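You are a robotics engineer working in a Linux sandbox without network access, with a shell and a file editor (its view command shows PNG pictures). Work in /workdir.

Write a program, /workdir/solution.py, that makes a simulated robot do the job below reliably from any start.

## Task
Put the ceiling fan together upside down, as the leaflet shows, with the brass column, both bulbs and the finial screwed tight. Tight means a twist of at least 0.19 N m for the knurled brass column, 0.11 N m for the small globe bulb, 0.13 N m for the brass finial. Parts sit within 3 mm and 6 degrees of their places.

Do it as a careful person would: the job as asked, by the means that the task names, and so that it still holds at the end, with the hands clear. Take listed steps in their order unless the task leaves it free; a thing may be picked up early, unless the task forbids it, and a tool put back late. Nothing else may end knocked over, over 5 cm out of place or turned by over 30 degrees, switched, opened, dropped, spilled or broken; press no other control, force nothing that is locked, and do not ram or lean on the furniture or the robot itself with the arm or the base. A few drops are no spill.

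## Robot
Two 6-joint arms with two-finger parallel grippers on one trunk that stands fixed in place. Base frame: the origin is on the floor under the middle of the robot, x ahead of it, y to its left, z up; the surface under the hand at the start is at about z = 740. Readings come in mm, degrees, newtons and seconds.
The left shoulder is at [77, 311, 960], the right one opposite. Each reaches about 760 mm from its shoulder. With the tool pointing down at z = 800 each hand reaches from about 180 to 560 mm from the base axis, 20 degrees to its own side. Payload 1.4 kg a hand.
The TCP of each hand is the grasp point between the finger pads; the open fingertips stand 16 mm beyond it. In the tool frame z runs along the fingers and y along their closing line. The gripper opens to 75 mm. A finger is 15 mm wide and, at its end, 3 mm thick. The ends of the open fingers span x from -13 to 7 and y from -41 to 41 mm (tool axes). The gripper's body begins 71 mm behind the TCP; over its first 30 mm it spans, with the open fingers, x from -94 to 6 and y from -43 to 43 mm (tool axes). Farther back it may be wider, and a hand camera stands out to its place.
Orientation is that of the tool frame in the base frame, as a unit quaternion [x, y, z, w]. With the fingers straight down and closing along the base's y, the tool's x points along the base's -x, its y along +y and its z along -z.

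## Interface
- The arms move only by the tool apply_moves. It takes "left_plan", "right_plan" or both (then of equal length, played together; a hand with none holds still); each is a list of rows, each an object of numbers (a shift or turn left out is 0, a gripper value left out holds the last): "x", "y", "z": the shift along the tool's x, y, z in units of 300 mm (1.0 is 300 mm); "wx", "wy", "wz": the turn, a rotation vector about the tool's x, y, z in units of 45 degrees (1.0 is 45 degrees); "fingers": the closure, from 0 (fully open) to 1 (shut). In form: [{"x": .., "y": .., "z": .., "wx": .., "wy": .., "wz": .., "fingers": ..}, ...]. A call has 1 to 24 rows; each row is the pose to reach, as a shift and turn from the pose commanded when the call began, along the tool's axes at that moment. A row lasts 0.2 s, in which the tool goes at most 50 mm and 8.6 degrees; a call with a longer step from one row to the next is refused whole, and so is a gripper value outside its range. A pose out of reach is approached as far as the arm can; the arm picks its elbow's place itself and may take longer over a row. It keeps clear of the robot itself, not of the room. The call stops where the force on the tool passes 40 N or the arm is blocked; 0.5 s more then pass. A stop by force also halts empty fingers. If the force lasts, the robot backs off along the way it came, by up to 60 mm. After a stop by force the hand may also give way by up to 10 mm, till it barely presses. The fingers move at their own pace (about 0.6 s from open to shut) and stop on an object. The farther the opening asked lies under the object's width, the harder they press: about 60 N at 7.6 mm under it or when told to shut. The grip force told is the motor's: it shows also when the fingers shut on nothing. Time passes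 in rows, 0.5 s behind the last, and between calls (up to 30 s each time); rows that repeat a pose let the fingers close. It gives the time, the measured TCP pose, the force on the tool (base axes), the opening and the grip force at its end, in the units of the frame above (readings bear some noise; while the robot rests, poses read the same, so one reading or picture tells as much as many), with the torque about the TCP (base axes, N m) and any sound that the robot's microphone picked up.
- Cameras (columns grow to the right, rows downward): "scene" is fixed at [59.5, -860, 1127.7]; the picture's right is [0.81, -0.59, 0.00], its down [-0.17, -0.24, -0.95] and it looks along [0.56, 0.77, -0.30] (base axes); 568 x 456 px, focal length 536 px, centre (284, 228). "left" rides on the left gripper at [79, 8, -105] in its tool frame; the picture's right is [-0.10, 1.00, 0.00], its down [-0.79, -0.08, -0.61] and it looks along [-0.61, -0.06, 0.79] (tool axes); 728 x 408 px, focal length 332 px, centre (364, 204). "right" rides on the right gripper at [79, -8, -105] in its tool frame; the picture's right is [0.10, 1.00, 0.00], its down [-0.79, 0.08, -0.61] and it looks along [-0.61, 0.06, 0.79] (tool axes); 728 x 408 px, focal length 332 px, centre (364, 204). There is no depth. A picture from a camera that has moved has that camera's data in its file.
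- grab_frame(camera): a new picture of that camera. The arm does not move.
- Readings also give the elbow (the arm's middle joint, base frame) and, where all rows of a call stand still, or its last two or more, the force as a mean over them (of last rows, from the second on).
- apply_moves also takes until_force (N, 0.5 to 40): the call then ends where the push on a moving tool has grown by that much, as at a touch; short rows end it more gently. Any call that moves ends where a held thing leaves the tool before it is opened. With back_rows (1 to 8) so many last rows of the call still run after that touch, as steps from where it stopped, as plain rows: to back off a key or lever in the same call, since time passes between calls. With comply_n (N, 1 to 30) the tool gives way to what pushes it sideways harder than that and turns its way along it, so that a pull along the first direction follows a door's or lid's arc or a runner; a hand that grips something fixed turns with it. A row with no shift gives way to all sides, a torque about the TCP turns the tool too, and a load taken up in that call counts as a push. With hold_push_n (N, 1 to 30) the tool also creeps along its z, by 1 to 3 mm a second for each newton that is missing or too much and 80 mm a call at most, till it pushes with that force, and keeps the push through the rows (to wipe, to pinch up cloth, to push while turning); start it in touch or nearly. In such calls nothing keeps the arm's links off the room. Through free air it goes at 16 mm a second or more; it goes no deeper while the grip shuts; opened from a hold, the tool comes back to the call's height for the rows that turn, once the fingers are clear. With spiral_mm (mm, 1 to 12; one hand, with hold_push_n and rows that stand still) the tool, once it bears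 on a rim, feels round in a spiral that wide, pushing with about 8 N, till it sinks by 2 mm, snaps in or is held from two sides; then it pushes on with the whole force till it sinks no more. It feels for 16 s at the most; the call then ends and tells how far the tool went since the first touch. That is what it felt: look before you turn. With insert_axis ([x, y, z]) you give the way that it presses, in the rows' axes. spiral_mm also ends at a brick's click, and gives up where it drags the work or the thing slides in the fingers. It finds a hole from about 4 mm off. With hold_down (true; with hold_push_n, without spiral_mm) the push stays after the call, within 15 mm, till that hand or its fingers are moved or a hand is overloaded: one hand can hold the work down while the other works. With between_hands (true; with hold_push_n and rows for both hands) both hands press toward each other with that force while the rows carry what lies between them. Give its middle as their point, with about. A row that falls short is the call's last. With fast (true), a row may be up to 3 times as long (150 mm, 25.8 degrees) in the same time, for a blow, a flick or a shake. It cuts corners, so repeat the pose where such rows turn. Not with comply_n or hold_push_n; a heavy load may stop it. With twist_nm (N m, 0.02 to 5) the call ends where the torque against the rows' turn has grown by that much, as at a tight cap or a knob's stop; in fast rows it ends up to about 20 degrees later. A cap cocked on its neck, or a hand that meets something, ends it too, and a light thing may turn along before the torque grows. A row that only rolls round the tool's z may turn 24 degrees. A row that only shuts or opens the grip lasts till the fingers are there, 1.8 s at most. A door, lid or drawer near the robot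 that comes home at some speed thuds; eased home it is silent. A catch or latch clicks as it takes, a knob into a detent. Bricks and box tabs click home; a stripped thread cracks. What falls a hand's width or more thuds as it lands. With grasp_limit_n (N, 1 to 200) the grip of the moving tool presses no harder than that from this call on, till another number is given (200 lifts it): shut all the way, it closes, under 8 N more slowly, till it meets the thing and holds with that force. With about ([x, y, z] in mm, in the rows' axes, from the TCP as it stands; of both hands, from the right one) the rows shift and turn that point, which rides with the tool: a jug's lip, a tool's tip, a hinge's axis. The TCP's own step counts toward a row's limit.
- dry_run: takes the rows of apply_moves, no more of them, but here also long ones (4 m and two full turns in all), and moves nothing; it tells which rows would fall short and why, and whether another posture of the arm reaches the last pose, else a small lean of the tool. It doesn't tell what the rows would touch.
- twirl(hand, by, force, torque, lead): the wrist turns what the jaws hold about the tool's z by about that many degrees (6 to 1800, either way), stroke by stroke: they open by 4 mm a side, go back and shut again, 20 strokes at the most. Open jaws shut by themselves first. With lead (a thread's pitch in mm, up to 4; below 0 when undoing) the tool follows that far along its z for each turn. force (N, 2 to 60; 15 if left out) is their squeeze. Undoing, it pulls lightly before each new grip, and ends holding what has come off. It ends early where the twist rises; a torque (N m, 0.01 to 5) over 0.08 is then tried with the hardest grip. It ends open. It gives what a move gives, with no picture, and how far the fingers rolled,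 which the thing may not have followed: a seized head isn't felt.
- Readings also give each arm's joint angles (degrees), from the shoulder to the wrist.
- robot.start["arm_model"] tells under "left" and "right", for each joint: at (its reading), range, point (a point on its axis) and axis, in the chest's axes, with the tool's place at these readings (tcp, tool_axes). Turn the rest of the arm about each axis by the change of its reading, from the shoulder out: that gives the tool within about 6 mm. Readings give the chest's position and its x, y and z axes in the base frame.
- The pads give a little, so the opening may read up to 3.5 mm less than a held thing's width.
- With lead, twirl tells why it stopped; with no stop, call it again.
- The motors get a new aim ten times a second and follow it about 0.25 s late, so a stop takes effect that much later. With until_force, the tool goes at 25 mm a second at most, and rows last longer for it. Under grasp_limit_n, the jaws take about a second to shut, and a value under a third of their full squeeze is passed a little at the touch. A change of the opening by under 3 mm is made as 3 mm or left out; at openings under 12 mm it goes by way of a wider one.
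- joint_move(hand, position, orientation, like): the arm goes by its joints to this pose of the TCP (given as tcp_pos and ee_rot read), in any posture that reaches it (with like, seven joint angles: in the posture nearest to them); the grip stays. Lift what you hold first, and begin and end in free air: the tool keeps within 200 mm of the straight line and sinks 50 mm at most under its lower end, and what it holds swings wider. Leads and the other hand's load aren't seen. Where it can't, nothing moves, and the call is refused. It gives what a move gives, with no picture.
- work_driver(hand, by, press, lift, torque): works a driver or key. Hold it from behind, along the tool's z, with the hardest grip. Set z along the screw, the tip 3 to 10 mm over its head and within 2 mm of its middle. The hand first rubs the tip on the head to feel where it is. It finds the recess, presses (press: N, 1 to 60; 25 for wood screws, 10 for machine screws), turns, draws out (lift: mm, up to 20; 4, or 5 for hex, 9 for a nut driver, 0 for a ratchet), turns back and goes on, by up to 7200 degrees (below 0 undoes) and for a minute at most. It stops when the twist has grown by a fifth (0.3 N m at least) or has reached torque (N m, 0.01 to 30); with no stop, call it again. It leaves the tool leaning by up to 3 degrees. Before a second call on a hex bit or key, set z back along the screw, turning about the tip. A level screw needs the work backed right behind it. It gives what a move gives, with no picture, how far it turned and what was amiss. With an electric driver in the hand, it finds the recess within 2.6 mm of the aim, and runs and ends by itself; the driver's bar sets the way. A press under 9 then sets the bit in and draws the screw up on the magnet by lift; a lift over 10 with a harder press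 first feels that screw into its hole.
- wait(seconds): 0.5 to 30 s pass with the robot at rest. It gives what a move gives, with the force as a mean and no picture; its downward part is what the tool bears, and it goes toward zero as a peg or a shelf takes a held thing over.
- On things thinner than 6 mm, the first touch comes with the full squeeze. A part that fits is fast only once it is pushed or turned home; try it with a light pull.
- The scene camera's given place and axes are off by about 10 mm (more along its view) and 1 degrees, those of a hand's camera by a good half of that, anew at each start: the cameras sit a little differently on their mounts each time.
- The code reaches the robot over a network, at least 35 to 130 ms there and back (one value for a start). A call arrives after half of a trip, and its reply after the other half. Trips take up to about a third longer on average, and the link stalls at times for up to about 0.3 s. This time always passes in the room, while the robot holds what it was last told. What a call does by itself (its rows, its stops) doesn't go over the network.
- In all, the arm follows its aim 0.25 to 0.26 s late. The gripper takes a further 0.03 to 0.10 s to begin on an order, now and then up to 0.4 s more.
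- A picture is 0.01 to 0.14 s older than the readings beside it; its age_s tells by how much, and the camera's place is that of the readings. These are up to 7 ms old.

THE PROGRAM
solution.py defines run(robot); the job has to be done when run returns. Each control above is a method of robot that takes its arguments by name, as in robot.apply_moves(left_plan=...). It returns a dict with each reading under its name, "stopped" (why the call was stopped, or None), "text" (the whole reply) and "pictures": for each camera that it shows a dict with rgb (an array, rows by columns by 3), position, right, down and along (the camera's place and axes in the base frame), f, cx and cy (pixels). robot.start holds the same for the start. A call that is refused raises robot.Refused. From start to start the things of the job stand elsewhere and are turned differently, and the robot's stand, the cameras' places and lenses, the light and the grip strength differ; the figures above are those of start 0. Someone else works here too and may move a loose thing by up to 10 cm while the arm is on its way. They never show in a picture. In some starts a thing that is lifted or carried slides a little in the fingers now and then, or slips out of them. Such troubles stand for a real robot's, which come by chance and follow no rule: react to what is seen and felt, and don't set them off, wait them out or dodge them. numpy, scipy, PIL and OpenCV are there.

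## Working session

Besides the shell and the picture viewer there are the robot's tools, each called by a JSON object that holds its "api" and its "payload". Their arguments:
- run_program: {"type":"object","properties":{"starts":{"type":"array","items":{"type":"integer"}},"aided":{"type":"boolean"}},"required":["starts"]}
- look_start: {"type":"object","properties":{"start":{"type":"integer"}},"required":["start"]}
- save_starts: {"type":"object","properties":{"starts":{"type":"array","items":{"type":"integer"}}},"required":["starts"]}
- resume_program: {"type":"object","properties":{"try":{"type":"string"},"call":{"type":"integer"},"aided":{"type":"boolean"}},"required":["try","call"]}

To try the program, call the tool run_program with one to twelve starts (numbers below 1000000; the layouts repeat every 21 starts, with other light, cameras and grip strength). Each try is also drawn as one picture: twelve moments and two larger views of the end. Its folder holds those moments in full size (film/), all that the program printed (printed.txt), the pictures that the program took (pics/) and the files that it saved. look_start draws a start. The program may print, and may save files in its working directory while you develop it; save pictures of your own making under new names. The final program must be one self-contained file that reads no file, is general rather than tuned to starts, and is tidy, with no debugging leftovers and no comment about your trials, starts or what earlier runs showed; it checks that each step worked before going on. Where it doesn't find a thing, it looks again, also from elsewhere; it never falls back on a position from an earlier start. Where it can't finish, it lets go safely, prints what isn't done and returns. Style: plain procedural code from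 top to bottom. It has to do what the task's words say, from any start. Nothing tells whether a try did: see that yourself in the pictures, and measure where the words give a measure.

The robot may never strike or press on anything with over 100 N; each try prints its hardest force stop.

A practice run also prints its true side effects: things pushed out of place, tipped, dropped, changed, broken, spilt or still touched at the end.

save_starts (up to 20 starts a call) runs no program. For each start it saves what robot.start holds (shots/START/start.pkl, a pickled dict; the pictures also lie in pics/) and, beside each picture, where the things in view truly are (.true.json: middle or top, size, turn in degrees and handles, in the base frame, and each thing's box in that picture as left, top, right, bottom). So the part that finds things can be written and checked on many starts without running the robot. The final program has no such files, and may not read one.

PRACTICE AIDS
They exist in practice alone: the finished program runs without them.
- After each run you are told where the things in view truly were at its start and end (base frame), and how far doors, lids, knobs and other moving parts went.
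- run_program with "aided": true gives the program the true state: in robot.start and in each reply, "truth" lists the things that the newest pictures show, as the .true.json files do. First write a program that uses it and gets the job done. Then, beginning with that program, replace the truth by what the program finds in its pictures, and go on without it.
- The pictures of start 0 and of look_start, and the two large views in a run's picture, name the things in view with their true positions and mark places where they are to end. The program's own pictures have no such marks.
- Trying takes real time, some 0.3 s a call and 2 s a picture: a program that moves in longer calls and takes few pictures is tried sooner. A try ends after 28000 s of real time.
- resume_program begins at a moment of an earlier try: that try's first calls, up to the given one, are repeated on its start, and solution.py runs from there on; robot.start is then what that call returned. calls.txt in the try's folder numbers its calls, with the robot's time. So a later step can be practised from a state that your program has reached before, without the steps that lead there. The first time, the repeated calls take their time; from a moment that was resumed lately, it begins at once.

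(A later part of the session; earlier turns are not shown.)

```bash
cd /workdir; cat src/e_kin.py src/f_track.py
```

```text
# ---------------------------------------------------------------- the arms' joints
# Both arms are alike. Each link has an offset and an axis; the fifth angle counts from straight ahead.

HANDS = ("left", "right")
SHOULDERS = dict(left=np.array([60.0, 300, 960]), right=np.array([60.0, -300, 960]))
LINKS = [(0 * X, Z), (20 * X, Y), (264 * Z, Y), (245 * Z - 60 * X, Y), (74.2 * Z, X), (0 * X, Z)]
TOOL = np.array([44, 0, 166.1])
LOWEST, HIGHEST = np.array([-120, -88, 22, -88, -88, -118]), np.array([120, 118, 175, 88, 88, 118])


def link_poses(hand, angles):
    """The poses of the six links and the tool."""
    poses = [shift(SHOULDERS[hand])]
    for k, (offset, axis) in enumerate(LINKS):
        poses.append(poses[-1] @ shift(offset) @ spin(axis, angles[..., k]))
    return np.stack(poses[1:] + [poses[-1] @ shift(TOOL)], -3)


def joint_angles(hand, tool):
    """The angles that give this pose of the tool; out of reach, the elbow comes out straight."""
    wrist = apply(tool, -TOOL) - SHOULDERS[hand]
    swing = heading(wrist)
    axes = spin(Z, -swing) @ tool
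    lean = np.arctan2(axes[..., 0, 2], axes[..., 2, 2])
    out = length(wrist[..., :2]) - 20 - 74.2 * np.sin(lean)
    up = wrist[..., 2] - 74.2 * np.cos(lean)
    upper, fore = 264, np.hypot(60, 245)
    elbow = np.arccos(np.clip((out ** 2 + up ** 2 - upper ** 2 - fore ** 2) / (2 * upper * fore), -1, 1))
    shoulder = np.arctan2(out, up) - np.arctan2(fore * np.sin(elbow), upper + fore * np.cos(elbow))
    elbow = elbow + np.arctan2(60, 245)
    angles = [np.radians(swing), shoulder, elbow, lean - shoulder - elbow,
              -np.arcsin(np.clip(axes[..., 1, 2], -1, 1)), np.arctan2(axes[..., 1, 0], axes[..., 1, 1])]
    return wrap(np.degrees(np.stack(angles, -1)))


def joint_axes(poses):
    return np.stack([rotate(poses[..., k, :, :], axis) for k, (_, axis) in enumerate(LINKS)], -2)


def joint_torques(poses, point, force, moment=0 * Z):
    """What a force (N) at a point and a moment (N m) come to at each joint."""
    levers = (np.asarray(point)[..., None, :] - poses[..., :6, :3, 3]) / 1000
    return (joint_axes(poses) * (np.cross(levers, force) + moment)).sum(-1)


# ---------------------------------------------------------------- keeping track
# One Kalman filter holds the errors of both arms, of the cameras' mounts and of every part's pose.
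# Each frame rides on a parent: the world, a hand or another part. Its error is a nudge about its
# middle along the parent's axes. An arm's errors are, per joint, an offset, a flex under load
# and a play that changes as it moves, and then a shift of its shoulder.

ARM_MEAN = np.r_[np.zeros(6), [0, 0.02, 0.04, 0.5, 1.2, 0.3], np.zeros(9)]
PLAY = np.array([0.06, 0.06, 0.08, 0.15, 0.15, 0.15])
ARM_SPREAD = np.r_[[0.5, 0.6, 0.6, 3, 1.5, 2], [0.01, 0.04, 0.08, 0.3, 0.7, 0.5], PLAY, [8, 6, 6]]


def reserve(name, spread):
    """Gives a name its share of the filter, with errors that are independent of all others."""
    if name not in job.slots:
        job.slots[name] = slice(len(job.cov), len(job.cov) + len(spread))
        job.cov = np.pad(job.cov, (0, len(spread)))
    slot = job.slots[name]
    job.cov[slot] = job.cov[:, slot] = 0
    job.cov[slot, slot] = np.diag(np.square(spread))


def attach(name, parent, pose, spread):
    """Says where a frame is on its parent, and how far off that may be."""
    job.frames[name] = (parent, pose)
    reserve(name, spread)


def middle_of(name):
    return MIDDLES.get(kind_of(name), 0 * Z)


def parts():
    return [name for name in job.frames if kind_of(name) in SHAPES]


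def riders(parent):
    return [name for name in parts() if job.frames[name][0] == parent]


def load_torques(hand, poses):
    """The joint torques from the weight of what the hand holds."""
    torques = 0 * poses[..., :6, 0, 0]
    for name in riders(hand):
        point = apply(poses[..., 6, :, :] @ job.frames[name][1], middle_of(name))
        torques = torques + joint_torques(poses, point, -WEIGHTS[kind_of(name)] * Z)
    return torques


def weight_torques(hand, angles):
    """The joint torques from the weight of the arm and its load."""
    poses = link_poses(hand, angles)
    return (load_torques(hand, poses) + joint_torques(poses, apply(poses[..., 6, :, :], [-35, 0, -120]), -9 * Z)
            + joint_torques(poses, poses[..., 3, :3, 3], -12 * Z) * [1, 1, 1, 0, 0, 0])


def angle_errors(hand, angles):
    offsets, flex, play = job.errors[hand][:18].reshape(3, 6)
    return offsets + flex * weight_torques(hand, angles) + play


def true_links(hand, angles):
    """Where the links truly are when the joints read these angles."""
    return shift(job.errors[hand][18:]) @ link_poses(hand, angles + angle_errors(hand, angles))


def angles_for(hand, tool):
    """What the joints have to read for the tool to be truly at this pose."""
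    angles = joint_angles(hand, shift(-job.errors[hand][18:]) @ tool)
    return angles - angle_errors(hand, angles - job.errors[hand][:6])


def twist_map(pose):
    """Turns a small nudge along a pose's axes and about its origin into one in the base frame."""
    axes = pose[:3, :3]
    return np.block([[axes, np.radians(np.cross(pose[:3, 3], axes.T)).T], [0 * axes, axes]])


def pose_of_frame(name):
    if name in HANDS:
        return true_links(name, job.angles[name])[6]
    return np.eye(4) if name == "world" else pose_of_frame(job.frames[name][0]) @ job.frames[name][1]


def rates_of(name):
    """How a frame moves with each error in the filter."""
    if name == "world":
        return np.zeros((6, len(job.cov)))
    if name in HANDS:
        poses, rates = true_links(name, job.angles[name]), rates_of("world")
        twists = np.c_[np.radians(np.cross(poses[:6, :3, 3], joint_axes(poses))), joint_axes(poses)].T
        rates[:, job.slots[name]] = np.c_[twists, twists * weight_torques(name, job.angles[name]), twists, np.eye(6, 3)]
        return rates
    parent, pose = job.frames[name]
    rates = rates_of(parent)
    rates[:, job.slots[name]] = twist_map(pose_of_frame(parent) @ shift(apply(pose, middle_of(name))))
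    return rates


def correct(errors):
    for hand in HANDS:
        job.errors[hand] = job.errors[hand] + errors[job.slots[hand]]
    for name, (parent, pose) in job.frames.items():
        job.frames[name] = (parent, nudge(errors[job.slots[name]], apply(pose, middle_of(name))) @ pose)


def take_readings(reply):
    """Notes a reply's readings. The finely read TCP sharpens the rounded angles."""
    job.reply = reply
    for hand in HANDS:
        read = np.delete(reply[hand + "_joint angles"], 2) - [0, 0, 0, 0, 90, 0]
        angles = read * ([-1, 1, 1, 1, -1, -1] if hand == "left" else 1)
        poses = link_poses(hand, angles)
        rates = np.radians(np.cross(joint_axes(poses), poses[6, :3, 3] - poses[:6, :3, 3]))
        angles += rates @ np.linalg.solve(rates.T @ rates + np.eye(3), reply[hand + "_tcp_pos"] - poses[6, :3, 3])
        kept = np.exp(-max(0, np.abs(angles - job.angles.get(hand, angles)).max() - 0.2) / 12)
        play = job.slots[hand].start + np.arange(12, 18)
        job.errors[hand][12:18] *= kept
        job.cov[play] *= kept
        job.cov[:, play] *= kept
        job.cov[play, play] += (1 - kept ** 2) * PLAY ** 2
        job.angles[hand] = angles


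def opening_of(hand):
    return int(round(job.reply[hand + "_opening"]))


def bodies_of(hand, opening=None):
    """The shapes that move with an arm, each with the number of its link and its pose on that link."""
    gripper = gripper_shape(opening_of(hand) if opening is None else int(opening))
    return ([(shape, link, np.eye(4)) for link, shape in [*ARM_SHAPES.items(), (6, WRISTS[hand]), (6, gripper)]]
            + [(SHAPES[kind_of(name)], 6, job.frames[name][1]) for name in riders(hand)])


def arm_shapes(hand):
    links = true_links(hand, job.angles[hand])
    return [(shape, links[link] @ pose) for shape, link, pose in bodies_of(hand)[:5]]


def blinds_for(camera, name):
    """What may hide a part from a camera, in the base frame."""
    blinds = [(SHAPES[kind_of(other)], pose_of_frame(other), -0.4) for other in parts() if other != name]
    for hand in HANDS:
        blinds += [(*arm_shapes(hand)[4], 1.0)] if hand == camera else [(*body, 2.0) for body in arm_shapes(hand)]
    return blinds


def view_of(camera, name):
    """A part's shape, its pose and its blinds, in the camera's frame. A hand's name means its fingers."""
    back = inv(pose_of_frame(camera + " camera"))
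    if name in HANDS:
        return finger_outline(name, opening_of(name)), back @ pose_of_frame(name), []
    blinds = [(shape, back @ pose, margin) for shape, pose, margin in blinds_for(camera, name)]
    return SHAPES[kind_of(name)], back @ pose_of_frame(name), blinds


def fit(picture, camera, name):
    """Fits a part to the picture within what is known of its place, and learns nothing yet."""
    shape, pose, blinds = view_of(camera, name)
    middle = apply(pose, middle_of(name))
    rates = inv(twist_map(pose_of_frame(camera + " camera") @ shift(middle)))
    rates = rates @ (rates_of(name) - rates_of(camera + " camera"))
    ray, far = unit(middle), length(middle)
    prior = rates @ job.cov @ rates.T + np.diag([(0.0006 * far) ** 2] * 3 + [0.25 ** 2] * 3)
    prior[:3, :3] += np.outer(ray, ray) * (0.005 * far) ** 2
    six, posterior, amount, share = align(picture, shape, pose, middle, prior, blinds)
    return SimpleNamespace(six=six, gain=job.cov @ rates.T @ inv(prior), narrowed=prior - posterior, amount=amount,
                           share=share, evidence=amount * (share - 0.3) - six @ inv(prior) @ six / 8)


def sight(picture, camera, name, enough=0.4):
    """Looks for a part about where it should be, and learns from it if it is there."""
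    for attempt in range(2):
        seen = fit(picture, camera, name)
        if seen.share < enough:
            break
        correct(seen.gain @ seen.six)
        if attempt or max(length(seen.six[:3]) / 8, length(seen.six[3:]) / 4) < 1:
            job.cov = job.cov - seen.gain @ seen.narrowed @ seen.gain.T
            job.cov = (job.cov + job.cov.T) / 2
            break
    return seen


def try_places(picture, camera, name, places):
    """Attaches a part at that (parent, pose, spread) which fits the picture best, and returns the fit."""
    fits = []
    for place in places:
        attach(name, *place)
        fits.append(fit(picture, camera, name))
    best = int(np.argmax([seen.evidence for seen in fits]))
    attach(name, *places[best])
    return fits[best]


def begin_tracking(start):
    job.slots, job.frames, job.angles, job.cov = {}, {}, {}, np.zeros((0, 0))
    job.errors = {hand: ARM_MEAN.copy() for hand in HANDS}
    for hand in HANDS:
        reserve(hand, ARM_SPREAD)
        attach(hand + " camera", hand, nominal_mount(hand), [5, 4, 6, 0.45, 0.45, 0.45])
    attach("scene camera", "world", prepare(start["pictures"]["scene"])["given"], [12, 12, 12, 1, 1, 1])
    take_readings(start)
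    for hand in HANDS:
        sight(prepare(start["pictures"][hand]), hand, hand)
```

```bash
cd /workdir; cat src/g_room.py src/h_move.py
```

```text
# ---------------------------------------------------------------- room to move
# Scenes are lists of (shape, pose) that an arm has to keep clear of.

PEDESTAL = bulk(block(-200, 160, 500, 600, 870))
FELT_BODY = bulk(block(-245, 245, 520, -30, 0))
TABLE_BODY = bulk(block(-400, 600, 900, -40, TABLE - FELT))
WALL = bulk(block(-600, 600, 100, -9, 150))


def other_hand(hand):
    return HANDS[hand == "left"]


def ground():
    return [(FELT_BODY, pose_of_frame("board")), (TABLE_BODY, pose_of_frame("board"))]


def body_of(name, pose=None):
    return SHAPES[kind_of(name)], pose_of_frame(name) if pose is None else pose


def scene_of(without=(), arm=None):
    """The standing parts, what may lie beyond the board's sides and back, and an arm with its load."""
    scene = [body_of(name) for name in parts()
             if name not in without and (job.frames[name][0] not in HANDS or job.frames[name][0] == arm)]
    walls = pose_of_frame("board") @ np.array([shift(780 * Y), shift(-780 * Y), shift(420 * X) @ spin(Z, 90)])
    return scene + [(PEDESTAL, np.eye(4))] + [(WALL, pose) for pose in walls] + (arm_shapes(arm) if arm else [])


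def skin_of(shape):
    if "skin" not in shape:
        shape["skin"] = skin(shape, 30 if any(shape is link for link in ARM_SHAPES.values()) else 9)
    return shape["skin"]


def gaps(points, scene, reach):
    """For each row of points, its least distance to the scene, up to reach."""
    least = np.full(len(points), float(reach))
    rows, points = np.repeat(np.arange(len(points)), points.shape[1]), points.reshape(-1, 3)
    order = np.argsort(points[:, 2])
    rows, points = rows[order], points[order]
    for shape, pose in scene:
        corners = apply(pose, np.vstack(shape["solids"]))
        low, high = corners.min(0) - reach, corners.max(0) + reach
        below = points[:np.searchsorted(points[:, 2], high[2])]
        near = np.flatnonzero(((below > low) & (below < high)).all(1))
        local = apply(inv(pose), points[near])
        for planes, middle, radius in hulls(shape) if len(near) else []:
            close = np.flatnonzero(length(local - middle) < radius + reach)
            np.minimum.at(least, rows[near[close]], (local[close] @ planes[:, :3].T + planes[:, 3]).max(1))
    return least


def points_of(bodies, links):
    return np.concatenate([apply(links[:, link] @ pose, skin_of(shape)) for shape, link, pose in bodies], 1)


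def clearance(hand, angles, scene, reach=30):
    """The room that the arm and its load have in each of these postures."""
    points = points_of(bodies_of(hand)[1:], true_links(hand, np.reshape(angles, (-1, 6))))
    return gaps(points.astype(np.float32), scene + ground(), reach).reshape(np.shape(angles)[:-1])


def comfort(hand, stages, scene, close, opening):
    """How well the empty hand can pass through stages of poses, from 0 (not at all) to 1.

    The fingertips have to keep well off the scene, but may come near the ground and the close bodies.
    """
    close = close + ground()
    angles = angles_for(hand, np.asarray(stages))
    ease = ((leeway(angles).min(0) - 1) / 12).clip(0, 1)
    least = np.ones(len(ease))
    for postures in angles:
        able = np.flatnonzero(ease * least)
        if len(able):
            links = true_links(hand, postures[able])
            points = points_of(bodies_of(hand, opening)[1:5], links).astype(np.float32)
            tips = length(points[0] - links[0, 6, :3, 3]) < opening / 2 + 18
            rooms = [(gaps(points[:, tips], close, 3) - 0.3) / 2, (gaps(points[:, tips], scene, 8) - 1) / 7,
                     (gaps(points[:, ~tips], scene + close, 12) - 2) / 10]
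            least[able] = np.minimum(least[able], np.clip(rooms, 0, 1).prod(0))
    return ease * least


def leeway(angles):
    """How far a posture is from the joints' limits."""
    return np.minimum(angles - LOWEST, HIGHEST - angles).min(-1)


def between(a, b, step):
    """Postures from a to b, without a, at most step degrees apart."""
    count = int(np.abs(b - a).max() / step) + 1
    return a + (b - a) * np.arange(1, count + 1)[:, None] / count


def straight(a, b, step=4.0):
    """Poses on the straight way from a to b, without a."""
    way, swing = b[:3, 3] - a[:3, 3], turn_of(b @ inv(a))
    count = int(max(length(way), 2 * length(swing)) / step) + 1
    part = np.arange(1, count + 1)[:, None] / count
    return shift(way * part) @ turn(swing * part, a[:3, 3]) @ a


def route(hand, goal):
    """A path of postures to the goal that keeps clear of everything, by a lazily checked road map."""
    scene, ends = scene_of(arm=other_hand(hand)), np.array([job.angles[hand], goal])
    room = clearance(hand, ends, scene)
    tools = true_links(hand, ends)[:, 6]
    lifted = angles_for(hand, shift(np.outer([25, 50, 90, 150], Z))[:, None] @ tools).reshape(-1, 6)
    dice = np.random.default_rng(0)
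    around = ends[0] + dice.random((160, 1)) * (ends[1] - ends[0]) + dice.normal(size=(160, 6)) * 18 - [0, 18, 0, 0, 0, 0]
    nodes, checked = ends, set()
    for more in (ends[:0], lifted, around[:40], around[40:]):
        more = more[leeway(more) > -5].clip(LOWEST, HIGHEST)
        nodes = np.vstack([nodes, more[clearance(hand, more, scene) > 15] if len(more) else more])
        costs = 10 + length((nodes[:, None] - nodes) * [1.5, 1.5, 1.2, 0.7, 0.7, 0.5])
        for _ in range(40):
            for a, b in [pair for pair, free in checked if not free]:
                costs[a, b] = costs[b, a] = np.inf
            before = dijkstra(costs, indices=1, return_predecessors=True)[1]
            if before[0] < 0:
                break
            stops = [0]
            while stops[-1] != 1:
                stops.append(before[stops[-1]])
            for pair in zip(stops, stops[1:]):
                if (pair, True) not in checked:
                    path = between(*nodes[list(pair)], 2.5)
                    away = length(true_links(hand, path)[:, None, 6, :3, 3] - tools[:, :3, 3])
                    needed = np.minimum(20, (room - 2 + 0.15 * away).min(1))
                    checked.add((pair, bool((clearance(hand, path, scene, reach=20) >= needed).all())))
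                    if (pair, False) in checked:
                        break
            else:
                return nodes[stops[1:]]
    raise Failed("no free way for the %s arm" % hand)


# ---------------------------------------------------------------- moving the soft arms
# A joint is a spring with friction, so its aim has to lead the wanted angle: by the friction
# in the direction of motion, by its speed, and by the torque that it is to give.

STIFFNESS = np.array([1.4, 1.4, 1.4, 0.175, 0.175, 0.175])      # N m per degree
FRICTION = np.array([0.5, 0.05, 0.3, 0.65, 0.62, 0.6])          # degrees
LOAD_FRICTION = np.array([0, 0.155, 0.13, 0.15, 0.15, 0])       # degrees per N m
SAG = np.array([0, -0.15, -0.2, 0.1, 0, 0])                     # degrees
LEAD = np.array([0.06, 0.06, 0.06, 0.18, 0.2, 0.2])             # seconds
ROW = 0.2                                                       # seconds


def tool_of(hand):
    return pose_of_frame(hand)


def aim_at_rest(hand):
    """Makes the commanded pose known again, by commanding the one that the hand has."""
    pose = link_poses(hand, job.angles[hand])[6]
    job.aims[hand] = pose
    try:
        take_readings(job.robot.joint_move(hand=hand, position=pose[:3, 3].tolist(),
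                                           orientation=Rotation.from_matrix(pose[:3, :3]).as_quat().tolist()))
    except job.robot.Refused:
        pass


def play(hand, aims, **options):
    """Sends joint aims as rows, adding rows where a step would be too long."""
    poses = [job.aims[hand]]
    for pose in link_poses(hand, np.clip(aims, LOWEST - [0, 0, 7, 0, 0, 0], HIGHEST))[:, 6]:
        step = six_of(inv(poses[-1]) @ pose)
        count = int(max(length(step[:3]) / 48, length(step[3:]) / 8.3)) + 1
        poses += [poses[-1] @ nudge(step * k / count) for k in range(1, count)] + [pose]
    for first in range(1, len(poses), 24):
        rows = six_of(inv(poses[first - 1]) @ np.array(poses[first:first + 24])) / [300, 300, 300, 45, 45, 45]
        plan = [dict(zip(("x", "y", "z", "wx", "wy", "wz"), row)) for row in rows.tolist()]
        take_readings(job.robot.apply_moves(**{hand + "_plan": plan}, **options))
        job.aims[hand] = poses[first + len(plan) - 1]
        if job.reply["stopped"]:
            reason = job.reply["stopped"]
            aim_at_rest(hand)
            raise Failed("the %s arm was stopped: %s" % (hand, reason))


def drive(hand, angles, push=0 * Z, twist=0.0, free=True):
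    """Takes the joints through one posture a row, pressing with a force and a twist about the vertical.

    It leaves them at rest. After a free move it learns how much more lead each joint needs hereabouts.
    """
    moves = np.diff(np.vstack([job.angles[hand], angles]), axis=0)
    sides, run = np.sign(moves.round(3)) * (np.abs(moves).sum(0) > 0.15), np.abs(moves[0])
    for k in range(1, len(sides)):
        sides[k] = np.where(sides[k], sides[k], sides[k - 1])
        run = np.abs(moves[k]) + run * (sides[k] == sides[k - 1])
    more = job.more_lead[hand] * np.exp(-np.abs(angles - job.angles[hand]) / 30)[:, None]
    poses = link_poses(hand, angles)
    torques = joint_torques(poses, poses[:, 6, :3, 3], push, twist * Z) - load_torques(hand, poses)
    resting = angles + torques / STIFFNESS + SAG + more.mean(1)
    friction = FRICTION + LOAD_FRICTION * np.abs(weight_torques(hand, angles)) + (more[:, 1] - more[:, 0]) / 2
    moving = resting + friction * sides
    speeds = (moves + np.vstack([moves[1:], np.zeros(6)])) / 2 / ROW
    job.more_lead[hand] = more[-1]
    play(hand, np.vstack([moving + LEAD * speeds, moving[-1], moving[-1], resting[-1]]))
    if free:
        short = (angles[-1] - job.angles[hand]).clip(-0.7, 0.7) * (run > 0.55)
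        more[-1, (sides[-1] > 0) * 1, range(6)] += short * [0.6, 0.7, 0.7, 0.4, 0.4, 0.5]
        job.more_lead[hand] = more[-1].clip(-1, 1)


def follow(hand, path, pace=1.0, **options):
    """Moves through a path of postures, easing in and out."""
    corners = np.vstack([job.angles[hand], path])
    path = np.vstack([corners[0]] + [between(a, b, 2.0) for a, b in zip(corners, corners[1:])])
    tools = link_poses(hand, path)[:, 6]
    steps = six_of(inv(tools[:-1]) @ tools[1:])
    rows = np.maximum.reduce([length(steps[:, :3]) / 34, length(steps[:, 3:]) / 6.5, np.abs(np.diff(path, axis=0)).max(1) / 8])
    gone = np.r_[0, np.cumsum(rows + 1e-6)] / pace
    count = int(gone[-1]) + 2
    speed = np.minimum(np.minimum(np.arange(count) + 0.7, np.arange(count)[::-1] + 0.5) / 2, 1)
    marks = np.cumsum(speed) / speed.sum() * gone[-1]
    drive(hand, np.array([np.interp(marks, gone, joint) for joint in path.T]).T, **options)


def settle(hand, goal, joints=(0, 1, 2, 3, 4, 5)):
    """Backs these joints off and brings them to a nearby goal from above, the same way each time."""
    chosen = np.isin(range(6), joints)
    backs = np.outer([0.8, 1, 1, 0.55, 0.2, 0], [0.6, 0.8, 0.8, 1.2, 1.1, 1.1])
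    drive(hand, np.where(chosen, goal - backs, job.angles[hand]))


def slide(hand, tool, pace=0.5, **options):
    """Moves the tool straight to a pose."""
    follow(hand, angles_for(hand, straight(tool_of(hand), tool)), pace, **options)


def travel(hand, angles):
    if np.abs(angles - job.angles[hand]).max() > 0.5:
        follow(hand, route(hand, angles), free=False)


def pause(seconds=0.5):
    take_readings(job.robot.wait(seconds=seconds))


def set_fingers(hand, opening, squeeze=200):
    take_readings(job.robot.apply_moves(**{hand + "_plan": [dict(fingers=1 - opening / 75)]}, grasp_limit_n=squeeze))


def picture_from(hand):
    return prepare(job.robot.grab_frame(camera=hand)["pictures"][hand])


def viewpoint(hand, target, score, scene, distances=(190, 250, 320, 400), pitches=(15, 35, 50, 65)):
    """A posture from which the hand's camera has a free view of the target points, and that scores well."""
    middle = target.mean(0)
    yaw, pitch, distance = (a.ravel() for a in np.meshgrid(
        heading(middle - SHOULDERS[hand]) + np.arange(-75, 76, 15), pitches, distances))
    tools = tool_pose(0 * Z, yaw, pitch)
    eyes = middle - rotate(tools, [-0.37, 0, 0.93]) * distance[:, None]
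    tools[:, :3, 3] = eyes - rotate(tools, job.frames[hand + " camera"][1][:3, 3])
    angles = angles_for(hand, tools)
    scores = score(eyes) - np.abs(angles - job.angles[hand]).max(1) / 400
    order = np.flatnonzero(leeway(angles) > 4)
    best = (-np.inf, None)
    for k in order[np.argsort(-scores[order])][:60]:
        if scores[k] > best[0] and clearance(hand, angles[k], scene) >= 25:
            behind = np.zeros(len(target), bool)
            for shape, pose in scene:
                behind |= hidden(apply(inv(pose), target), apply(inv(pose), eyes[k]), shape, -0.5)
            best = max(best, (scores[k] - 2 * behind.mean(), angles[k]), key=lambda pair: pair[0])
    return best[1]
```

```bash
cd /workdir; cat src/i_find.py src/j_plan.py
```

```text
# ---------------------------------------------------------------- finding the parts
# Tints are brightness, red over green and green over blue, as logarithms against the felt's. Each kind of part
# has a spot with the tints that it may show there, and ways to rest, each with the headings to try.

TINTS = dict(felt=(0, 0, 0), shadow=(-0.5, 0.04, 0.03), white=(0.12, -0.07, -0.13), black=(-1.1, -0.06, -0.14),
             red=(-0.5, 0.16, -0.14), amber=(0.1, 0.17, 0.36), brass=(-0.55, 0.26, 1.0))
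SPOTS = dict(motor=(130 * Z, "black"), pan=(3 * Z + 28 * X, "white"), cover=(10 * Z - 42 * X, "white"),
             shade=(50 * Z, "amber"), column=(28 * Z, "brass"), paddle=(170 * X, "red white"),
             washer=(6 * Z - 10 * X, "black"), bulb=(38.6 * Z, "white"), finial=(9 * Z, "brass"))
RESTS = dict(motor=[(np.eye(4), range(0, 90, 15))], pan=[(np.eye(4), range(0, 180, 20))],
             cover=[(np.eye(4), [0])], shade=[(np.eye(4), [0])], washer=[(np.eye(4), [0])],
             column=[(np.eye(4), [0]), (shift(12.05 * Z) @ spin(Y, 90) @ shift(-28 * Z), range(0, 360, 15))],
             bulb=[(shift(16 * Z) @ spin(Y, 74) @ shift(-38.6 * Z), range(0, 360, 20))],
             finial=[(shift(11.8 * Z) @ spin(Y, 90) @ shift(-9 * Z), range(0, 360, 20))],
             paddle=[(shift(5 * Z) @ spin(Y, 4) @ spin(X, -11) @ shift(-170 * X), range(0, 360, 5))])
STANDS = [shift(-200.3, y, 24.4) @ spin(Y, 3) for y in (-450, -325, 325, 450)]
NAMES = ["motor", "shade", "pan", "cover", "column", "paddle 1", "paddle 2", "paddle 3", "paddle 4",
         "washer", "finial", "bulb 1", "bulb 2"]


def grid(half_x, half_y, step):
    x, y = np.meshgrid(np.arange(-half_x, half_x + 1, step), np.arange(-half_y, half_y + 1, step))
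    return np.c_[x.ravel(), y.ravel(), np.zeros(x.size)]


def tints_at(picture, points, blinds):
    """The tints at these points in the camera's frame, and which of the points are in plain view."""
    pixels = project(picture, points)
    shown = inside(picture, pixels) & (points[:, 2] > 25)
    for shape, pose, margin in blinds:
        shown[shown] = ~hidden(apply(inv(pose), points[shown]), inv(pose)[:3, 3], shape, margin)
    columns, rows = np.round(pixels * shown[:, None]).astype(int).T
    return np.log(picture["rgb"][rows, columns] + 4) @ [[0.5, 1, 0], [0.5, -1, 1], [0, 0, -1]], shown


def resting_place(name, pose):
    """A part's place on the board. On the felt its height and tilt are known; over the edge or beside it, less so."""
    extent = np.abs(apply(pose, skin_of(SHAPES[kind_of(name)]))).max(0)
    if name == "motor":
        return "board", pose, [30, 30, 0.2, 0.1, 0.1, 8]
    if kind_of(name) == "paddle":
        return "board", pose, [6, 6, 5, 6, 6, 4]
    if extent[0] > 241 or extent[1] > 516:
        return "board", shift(-4 * Z) @ pose, [6, 6, 4, 14, 14, 10]
    tilt = 0.2 if pose[2, 2] > 0.999 else 1.5
    return "board", pose, [6, 6, 0.3, tilt, tilt, 10]


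def likely_poses(picture, camera, name):
    """Resting poses on the board at which the picture shows the tint and the lines of a part, the best first."""
    back = inv(pose_of_frame(camera + " camera"))
    board = back @ pose_of_frame("board")
    blinds = [(shape, back @ pose, margin + 3) for shape, pose, margin in blinds_for(camera, name)]
    tints, shown = tints_at(picture, apply(board, grid(230, 500, 20)), blinds)
    if shown.sum() < 10:
        return []
    palette = np.median(tints[shown], 0) + np.array(list(TINTS.values()))
    (spot, own), found = SPOTS[kind_of(name)], []
    for rest, headings in RESTS[kind_of(name)]:
        points = grid(280, 620, 4) + Z * apply(rest, spot)[2]
        seen, height = apply(board, points), inv(board)[2, 3]
        tints, shown = tints_at(picture, seen * height / max(height - points[0, 2], 1), blinds)
        nearest = np.array(list(TINTS))[length((tints[:, None] - palette) * [0.25, 1, 1]).argmin(1)]
        points = points[shown & np.isin(nearest, own.split()) & (length(seen) < 650)]
        tiles = np.unique(points // 90, axis=0, return_inverse=True)[1].ravel()
        for tile in np.flatnonzero(np.bincount(tiles) > 2):
            for turned in spin(Z, list(headings)) @ rest:
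                poses = shift(points[tiles == tile] - apply(turned, spot)) @ turned
                lines = visible_lines(picture, SHAPES[kind_of(name)], board @ poses[len(poses) // 2], [])
                if lines["weights"].sum() > 8:
                    some = {key: values[::1 + len(values) // 50] for key, values in lines.items()}
                    scores = (overlap(picture, some, board @ poses, 2.5) - 0.3) * np.sqrt(lines["weights"].sum())
                    found.append((scores.max(), poses[scores.argmax()]))
    return [pose for _, pose in sorted(found, key=lambda pair: -pair[0])[:10]]


def hunt(picture, camera, name):
    """Searches a picture for a part whose place is not known. A paddle is sought in its stand first."""
    if kind_of(name) == "paddle":
        attach(name, "board", STANDS[int(name[-1]) - 1], [1.5, 1.5, 1, 2, 1.5, 2])
        seen = fit(picture, camera, name)
        if seen.share > 0.4 and seen.amount > 50:
            return sight(picture, camera, name)
        del job.frames[name]
        if seen.amount < 50:
            return seen
    places = [resting_place(name, pose) for pose in likely_poses(picture, camera, name)]
    if places:
        seen = try_places(picture, camera, name, places)
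        if seen.share > 0.42 and seen.amount > (16 if WEIGHTS.get(kind_of(name), 20) < 0.5 else 40):
            return sight(picture, camera, name)
        del job.frames[name]
        return seen


# ---------------------------------------------------------------- choosing grasps and places
# A grasp is a pose of the tool in the part's frame. For each kind: the point gripped, where that lies between the
# pads, the part's width there, the squeeze, the step between like grasps round it, and the hand's pitches, best first.
# A seat is a place in the fan: its height on the part that carries it, how far above that the hole is entered,
# how far above it the way down begins, and the point of the part that enters.

def grip(point, pad, width, opening, squeeze, step, pitches):
    return SimpleNamespace(point=point, pad=np.array(pad), width=width, opening=opening, squeeze=squeeze,
                           step=step, pitches=pitches)


def seat(carrier, height, entry, above, tip):
    return SimpleNamespace(carrier=carrier, height=height, entry=entry, above=above, tip=tip * Z)


GRIPS = dict(motor=grip(125 * Z, (-4, 0, 3), 12, 40, 200, 90, (44, 52, 36, 60)),
             paddle=grip(26 * X + 8 * Z, (-3, 0, 6), 17, 38, 200, 180, (-12, -16, -8, -20, -4, 0, 6)),
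             cover=grip(26 * Z, (-3, 0, 6), 54, 72, 60, 15, (48, 54, 42, 36, 60)),
             pan=grip(18.5 * Z, (-3, 0, 5), 32, 48, 60, 90, (48, 52, 44, 56, 38)),
             column=grip(36 * Z, (-5, 0, 0), 24, 46, 60, 15, (48, 54, 42, 60, 66)),
             bulb=grip(38.6 * Z, (-2, 0, 4), 32, 46, 25, 15, (58, 64, 52, 70, 46)),
             shade=grip(99.5 * Z, (-1, 0, 8), 38, 60, 60, 15, (60, 64, 56, 68, 50)),
             washer=grip(8.8 * Z, (0, 0, 11), 34, 52, 30, 15, (46, 50, 42, 38)),
             finial=grip(11 * Z, (-1, 0, 9), 24, 42, 40, 15, (62, 68, 56, 50, 74)))
SEATS = dict(paddle=seat("motor", SOCKET_TOP, 20, 45, -20), cover=seat("motor", COLLAR_TOP, 71.4, 100, 0),
             pan=seat("motor", 134.4, 37.6, 65, 0), column=seat("motor", 160.3, 11.7, 40, 0),
             bulb=seat("pan", 13.8, 10.1, 35, 1), shade=seat("column", -22.8, 36, 140, 88),
             washer=seat("column", 81.3, 19.6, 45, 0), finial=seat("column", 90.2, 10.7, 35, 0))
ORDER = ["paddle 1", "paddle 2", "paddle 3", "paddle 4", "cover", "pan", "column", "bulb 1", "bulb 2", "shade",
         "washer", "finial"]
LIFTS = np.array([0, 25, 55])
SITE = np.array([478, 0, FELT])         # where both arms can work round the fan's axis


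def is_round(name):
    return GRIPS[kind_of(name)].step < 90


def level(name):
    """Turns a round part's frame about its axis, so that its x points as far down as it can."""
    parent, pose = job.frames[name]
    if is_round(name):
        job.frames[name] = (parent, pose @ spin(Z, heading(-pose_of_frame(name)[2, :3])))


def fitting_grasps(name):
    """The grasps with which a part can be put into the fan, and the merit of each."""
    own = GRIPS[kind_of(name)]
    yaw, rank = (a.ravel() for a in np.meshgrid(np.arange(0, 360, own.step), range(len(own.pitches))))
    return tool_pose(own.point, yaw, np.array(own.pitches)[rank]) @ shift(-own.pad), 0.88 ** rank


def moving_grasps(name):
    """The grasps with which a part can be moved to another spot, and the merit of each."""
    own, pose, (grasps, merit) = GRIPS[kind_of(name)], pose_of_frame(name), fitting_grasps(name)
    if not is_round(name):
        return grasps, merit
    hands = [(pitch, 0, own.pad, 1) for pitch in (0, 15, 30, 42, 50)]
    if kind_of(name) == "bulb":
        hands += [(pitch, roll, np.array([3, 0, depth]), 0.8 - depth / 30) for depth in (6, 9, 12)
                  for pitch, roll in ((52, 0), (55, 0), (57, 15), (57, -15), (59, 25), (59, -25))]
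    grasps, merits = [grasps], [0.8 * merit]
    for pitch, roll, pad, worth in hands:
        tools = tool_pose(apply(pose, own.point), heading(pose[:3, 1]) + np.arange(0, 360, 10), pitch)
        more = inv(pose) @ tools @ spin(Z, roll) @ shift(-pad)
        askew = np.abs(more[:, 2, 1])
        keep = askew < (0.94 if kind_of(name) == "bulb" else 0.2)
        grasps.append(more[keep])
        merits.append(worth * (1 - askew[keep] ** 2))
    return np.vstack(grasps), np.concatenate(merits)


def retreat(tools):
    """The way along which a tool comes to a grasp and leaves it."""
    return unit(Z - 0.7 * tools[..., :3, 2])


def grasp_comfort(hand, name, pose, grasps, scene=None):
    """How well the open hand gets to each grasp of a part at this pose; a straight wrist and level jaws are best."""
    tools, scene = pose @ grasps, scene_of([name]) if scene is None else scene
    stages = shift(np.multiply.outer(LIFTS, retreat(tools))) @ tools
    merit = (1 - np.abs(joint_angles(hand, tools)[:, 4:]).sum(1) / 500) * (1 - np.abs(tools[:, 2, 1]))
    return merit * comfort(hand, stages, scene, [body_of(name, pose)], GRIPS[kind_of(name)].opening)


def comfort_at_fan(hand, name, stages):
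    fan = ["motor", *job.done]
    return comfort(hand, stages, scene_of([name, *fan]), [body_of(part) for part in fan], GRIPS[kind_of(name)].width + 12)


def seat_poses(name):
    """The poses in which a part may sit in its seat, in the base frame."""
    carrier, pose = job.seats[name]
    return pose_of_frame(carrier) @ pose @ spin(Z, np.arange(0, 360, dict(paddle=360, pan=180).get(kind_of(name), 10)))


def best_seat_pose(hand, name, grasp):
    """The comfort and the pose of the best way to seat a part that is held with this grasp."""
    own, poses = SEATS[kind_of(name)], seat_poses(name)
    stages = shift(np.outer([0, own.entry, own.above + 10], Z))[:, None] @ poses @ grasp
    wrist = np.abs(joint_angles(hand, poses @ grasp)[:, 4:]).sum(1)
    scores = comfort_at_fan(hand, name, stages) * (1 - wrist / 400)
    return scores.max(), poses[scores.argmax()]


def best_fitting_grasp(name):
    """The score, hand and grasp with which a part is best taken from where it is and seated."""
    grasps, merit = fitting_grasps(name)
    best = (0, None, None)
    for hand in HANDS:
        scores = merit * grasp_comfort(hand, name, pose_of_frame(name), grasps)
        for k in np.argsort(-scores)[:12]:
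            if scores[k] > best[0]:
                found = (scores[k] * best_seat_pose(hand, name, grasps[k])[0], hand, grasps[k])
                best = max(best, found, key=lambda plan: plan[0])
    return best


def fan_at(pose, paddles=(-150, -60, 30, 120)):
    """The motor with paddles in these sockets, as a scene."""
    sockets = spin(Z, list(paddles)) @ shift(SOCKET_AT, 0, SOCKET_TOP) if len(paddles) else []
    return [(SHAPES["motor"], pose)] + [(SHAPES["paddle"], pose @ socket) for socket in sockets]


def swept_by_fan():
    """What the motor and its paddles will yet pass through, as a scene."""
    if all(name in job.done for name in ORDER[:4]):
        return []
    way = [body for pose in straight(pose_of_frame("motor"), job.site, 25) for body in fan_at(pose, ())]
    return way + fan_at(job.site, (-150, *range(-90, 121, 15)))


def later_comfort(name, pose):
    """How well a part at this pose can be taken when its turn comes."""
    gone = ["motor", *ORDER[:ORDER.index(name) + 1]]
    scene = scene_of(gone) + fan_at(job.site)
    grasps, merit = fitting_grasps(name)
    return max((merit * grasp_comfort(hand, name, pose, grasps, scene)).max() for hand in HANDS)


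def gap_of(name, poses, scene, reach):
    return gaps(apply(np.reshape(poses, (-1, 4, 4)), skin_of(SHAPES[kind_of(name)])), scene, reach)


def free_poses(hand, name):
    """Poses in which a part could be laid on the felt near an arm, the roomiest first."""
    board = pose_of_frame("board")
    size = length(skin_of(SHAPES[kind_of(name)])[:, :2]).max()
    spots = apply(board, grid(200 - size, 480 - size, 20))
    out = length((spots - SHOULDERS[hand])[:, :2])
    spots, out = spots[(out > 270) & (out < 480 + 2 * size)], out[(out > 270) & (out < 480 + 2 * size)]
    scene = scene_of([name]) + swept_by_fan()
    room = gaps(spots[:, None] + np.outer([8, 22, 50, 85], Z), scene, size + 60) - size
    poses = []
    for _ in range(7):
        k = np.argmax(room - np.abs(out - 380) / 8)
        if room[k] > 15:
            yaws = heading(spots[k] - SHOULDERS[hand]) + np.array([0, 30, -30, 60, -60, 90, -90, 135, -135, 180])
            poses += [pose for rest, _ in RESTS[kind_of(name)] for pose in shift(spots[k]) @ spin(Z, yaws) @ rest]
        room[length(spots - spots[k]) < 45] = -np.inf
    poses = np.reshape(poses, (-1, 4, 4))
    return poses[gap_of(name, poses, scene, 10) >= 10] if len(poses) else poses


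def best_move(name, hands, grasps, merits):
    """The score, hand, grasp and new pose with which a part is best laid down for later.

    The merits tell for each hand how good each grasp is to begin with.
    """
    best = (0, None, None, None)
    for hand, merit in zip(hands, merits):
        good = np.argsort(-merit)[:16]
        for pose in free_poses(hand, name) if merit.max() > best[0] else []:
            scores = merit[good] * grasp_comfort(hand, name, pose, grasps[good])
            if scores.max() > best[0]:
                found = (scores.max() * (0.02 + later_comfort(name, pose)), hand, grasps[good[scores.argmax()]], pose)
                best = max(best, found, key=lambda plan: plan[0])
            if best[0] > 0.5 * merit.max():
                break
    return best


def choose_site():
    """Where to stand the motor: near the best spot and, if it can be, clear of the other parts."""
    spots = SITE + grid(45, 30, 3)
    costs = length(spots - SITE)
    costs[length(spots - apply(pose_of_frame("board"), DOWEL)) < 88] = np.inf
    for name in NAMES[1:]:
        costs += 12 * (gap_of(name, shift(-spots) @ pose_of_frame(name), fan_at(np.eye(4), ()), 20) < 9)
    job.site = shift(spots[costs.argmin()])


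def best_shove(goal):
    """The hand and the grasp that take the motor farthest toward a pose, and how far along the way that is."""
    now, (grasps, merit) = pose_of_frame("motor"), fitting_grasps("motor")
    way, best = straight(now, goal, 12), (0, None, None, None)
    for hand in HANDS:
        scores = merit * grasp_comfort(hand, "motor", now, grasps)
        eased = np.minimum.accumulate(leeway(angles_for(hand, way[:, None] @ grasps)), 0) > 6
        gains = eased.mean(0) ** 2 * np.sqrt(scores)
        k = gains.argmax()
        if gains[k] > best[0]:
            best = (gains[k], hand, grasps[k], way[eased[:, k].sum() - 1])
    return best[1:]


def stroke_of(hand, name, grasps):
    """The longest run of grasps, out of a list that goes once round a part, that the hand can swing through."""
    easy = comfort_at_fan(hand, name, [pose_of_frame(name) @ grasps]) > 0.12
    runs = np.cumprod([np.roll(easy, -k) for k in range(len(easy))], 1).sum(1)
    return np.roll(grasps, -runs.argmax(), 0)[:runs.max()]
```

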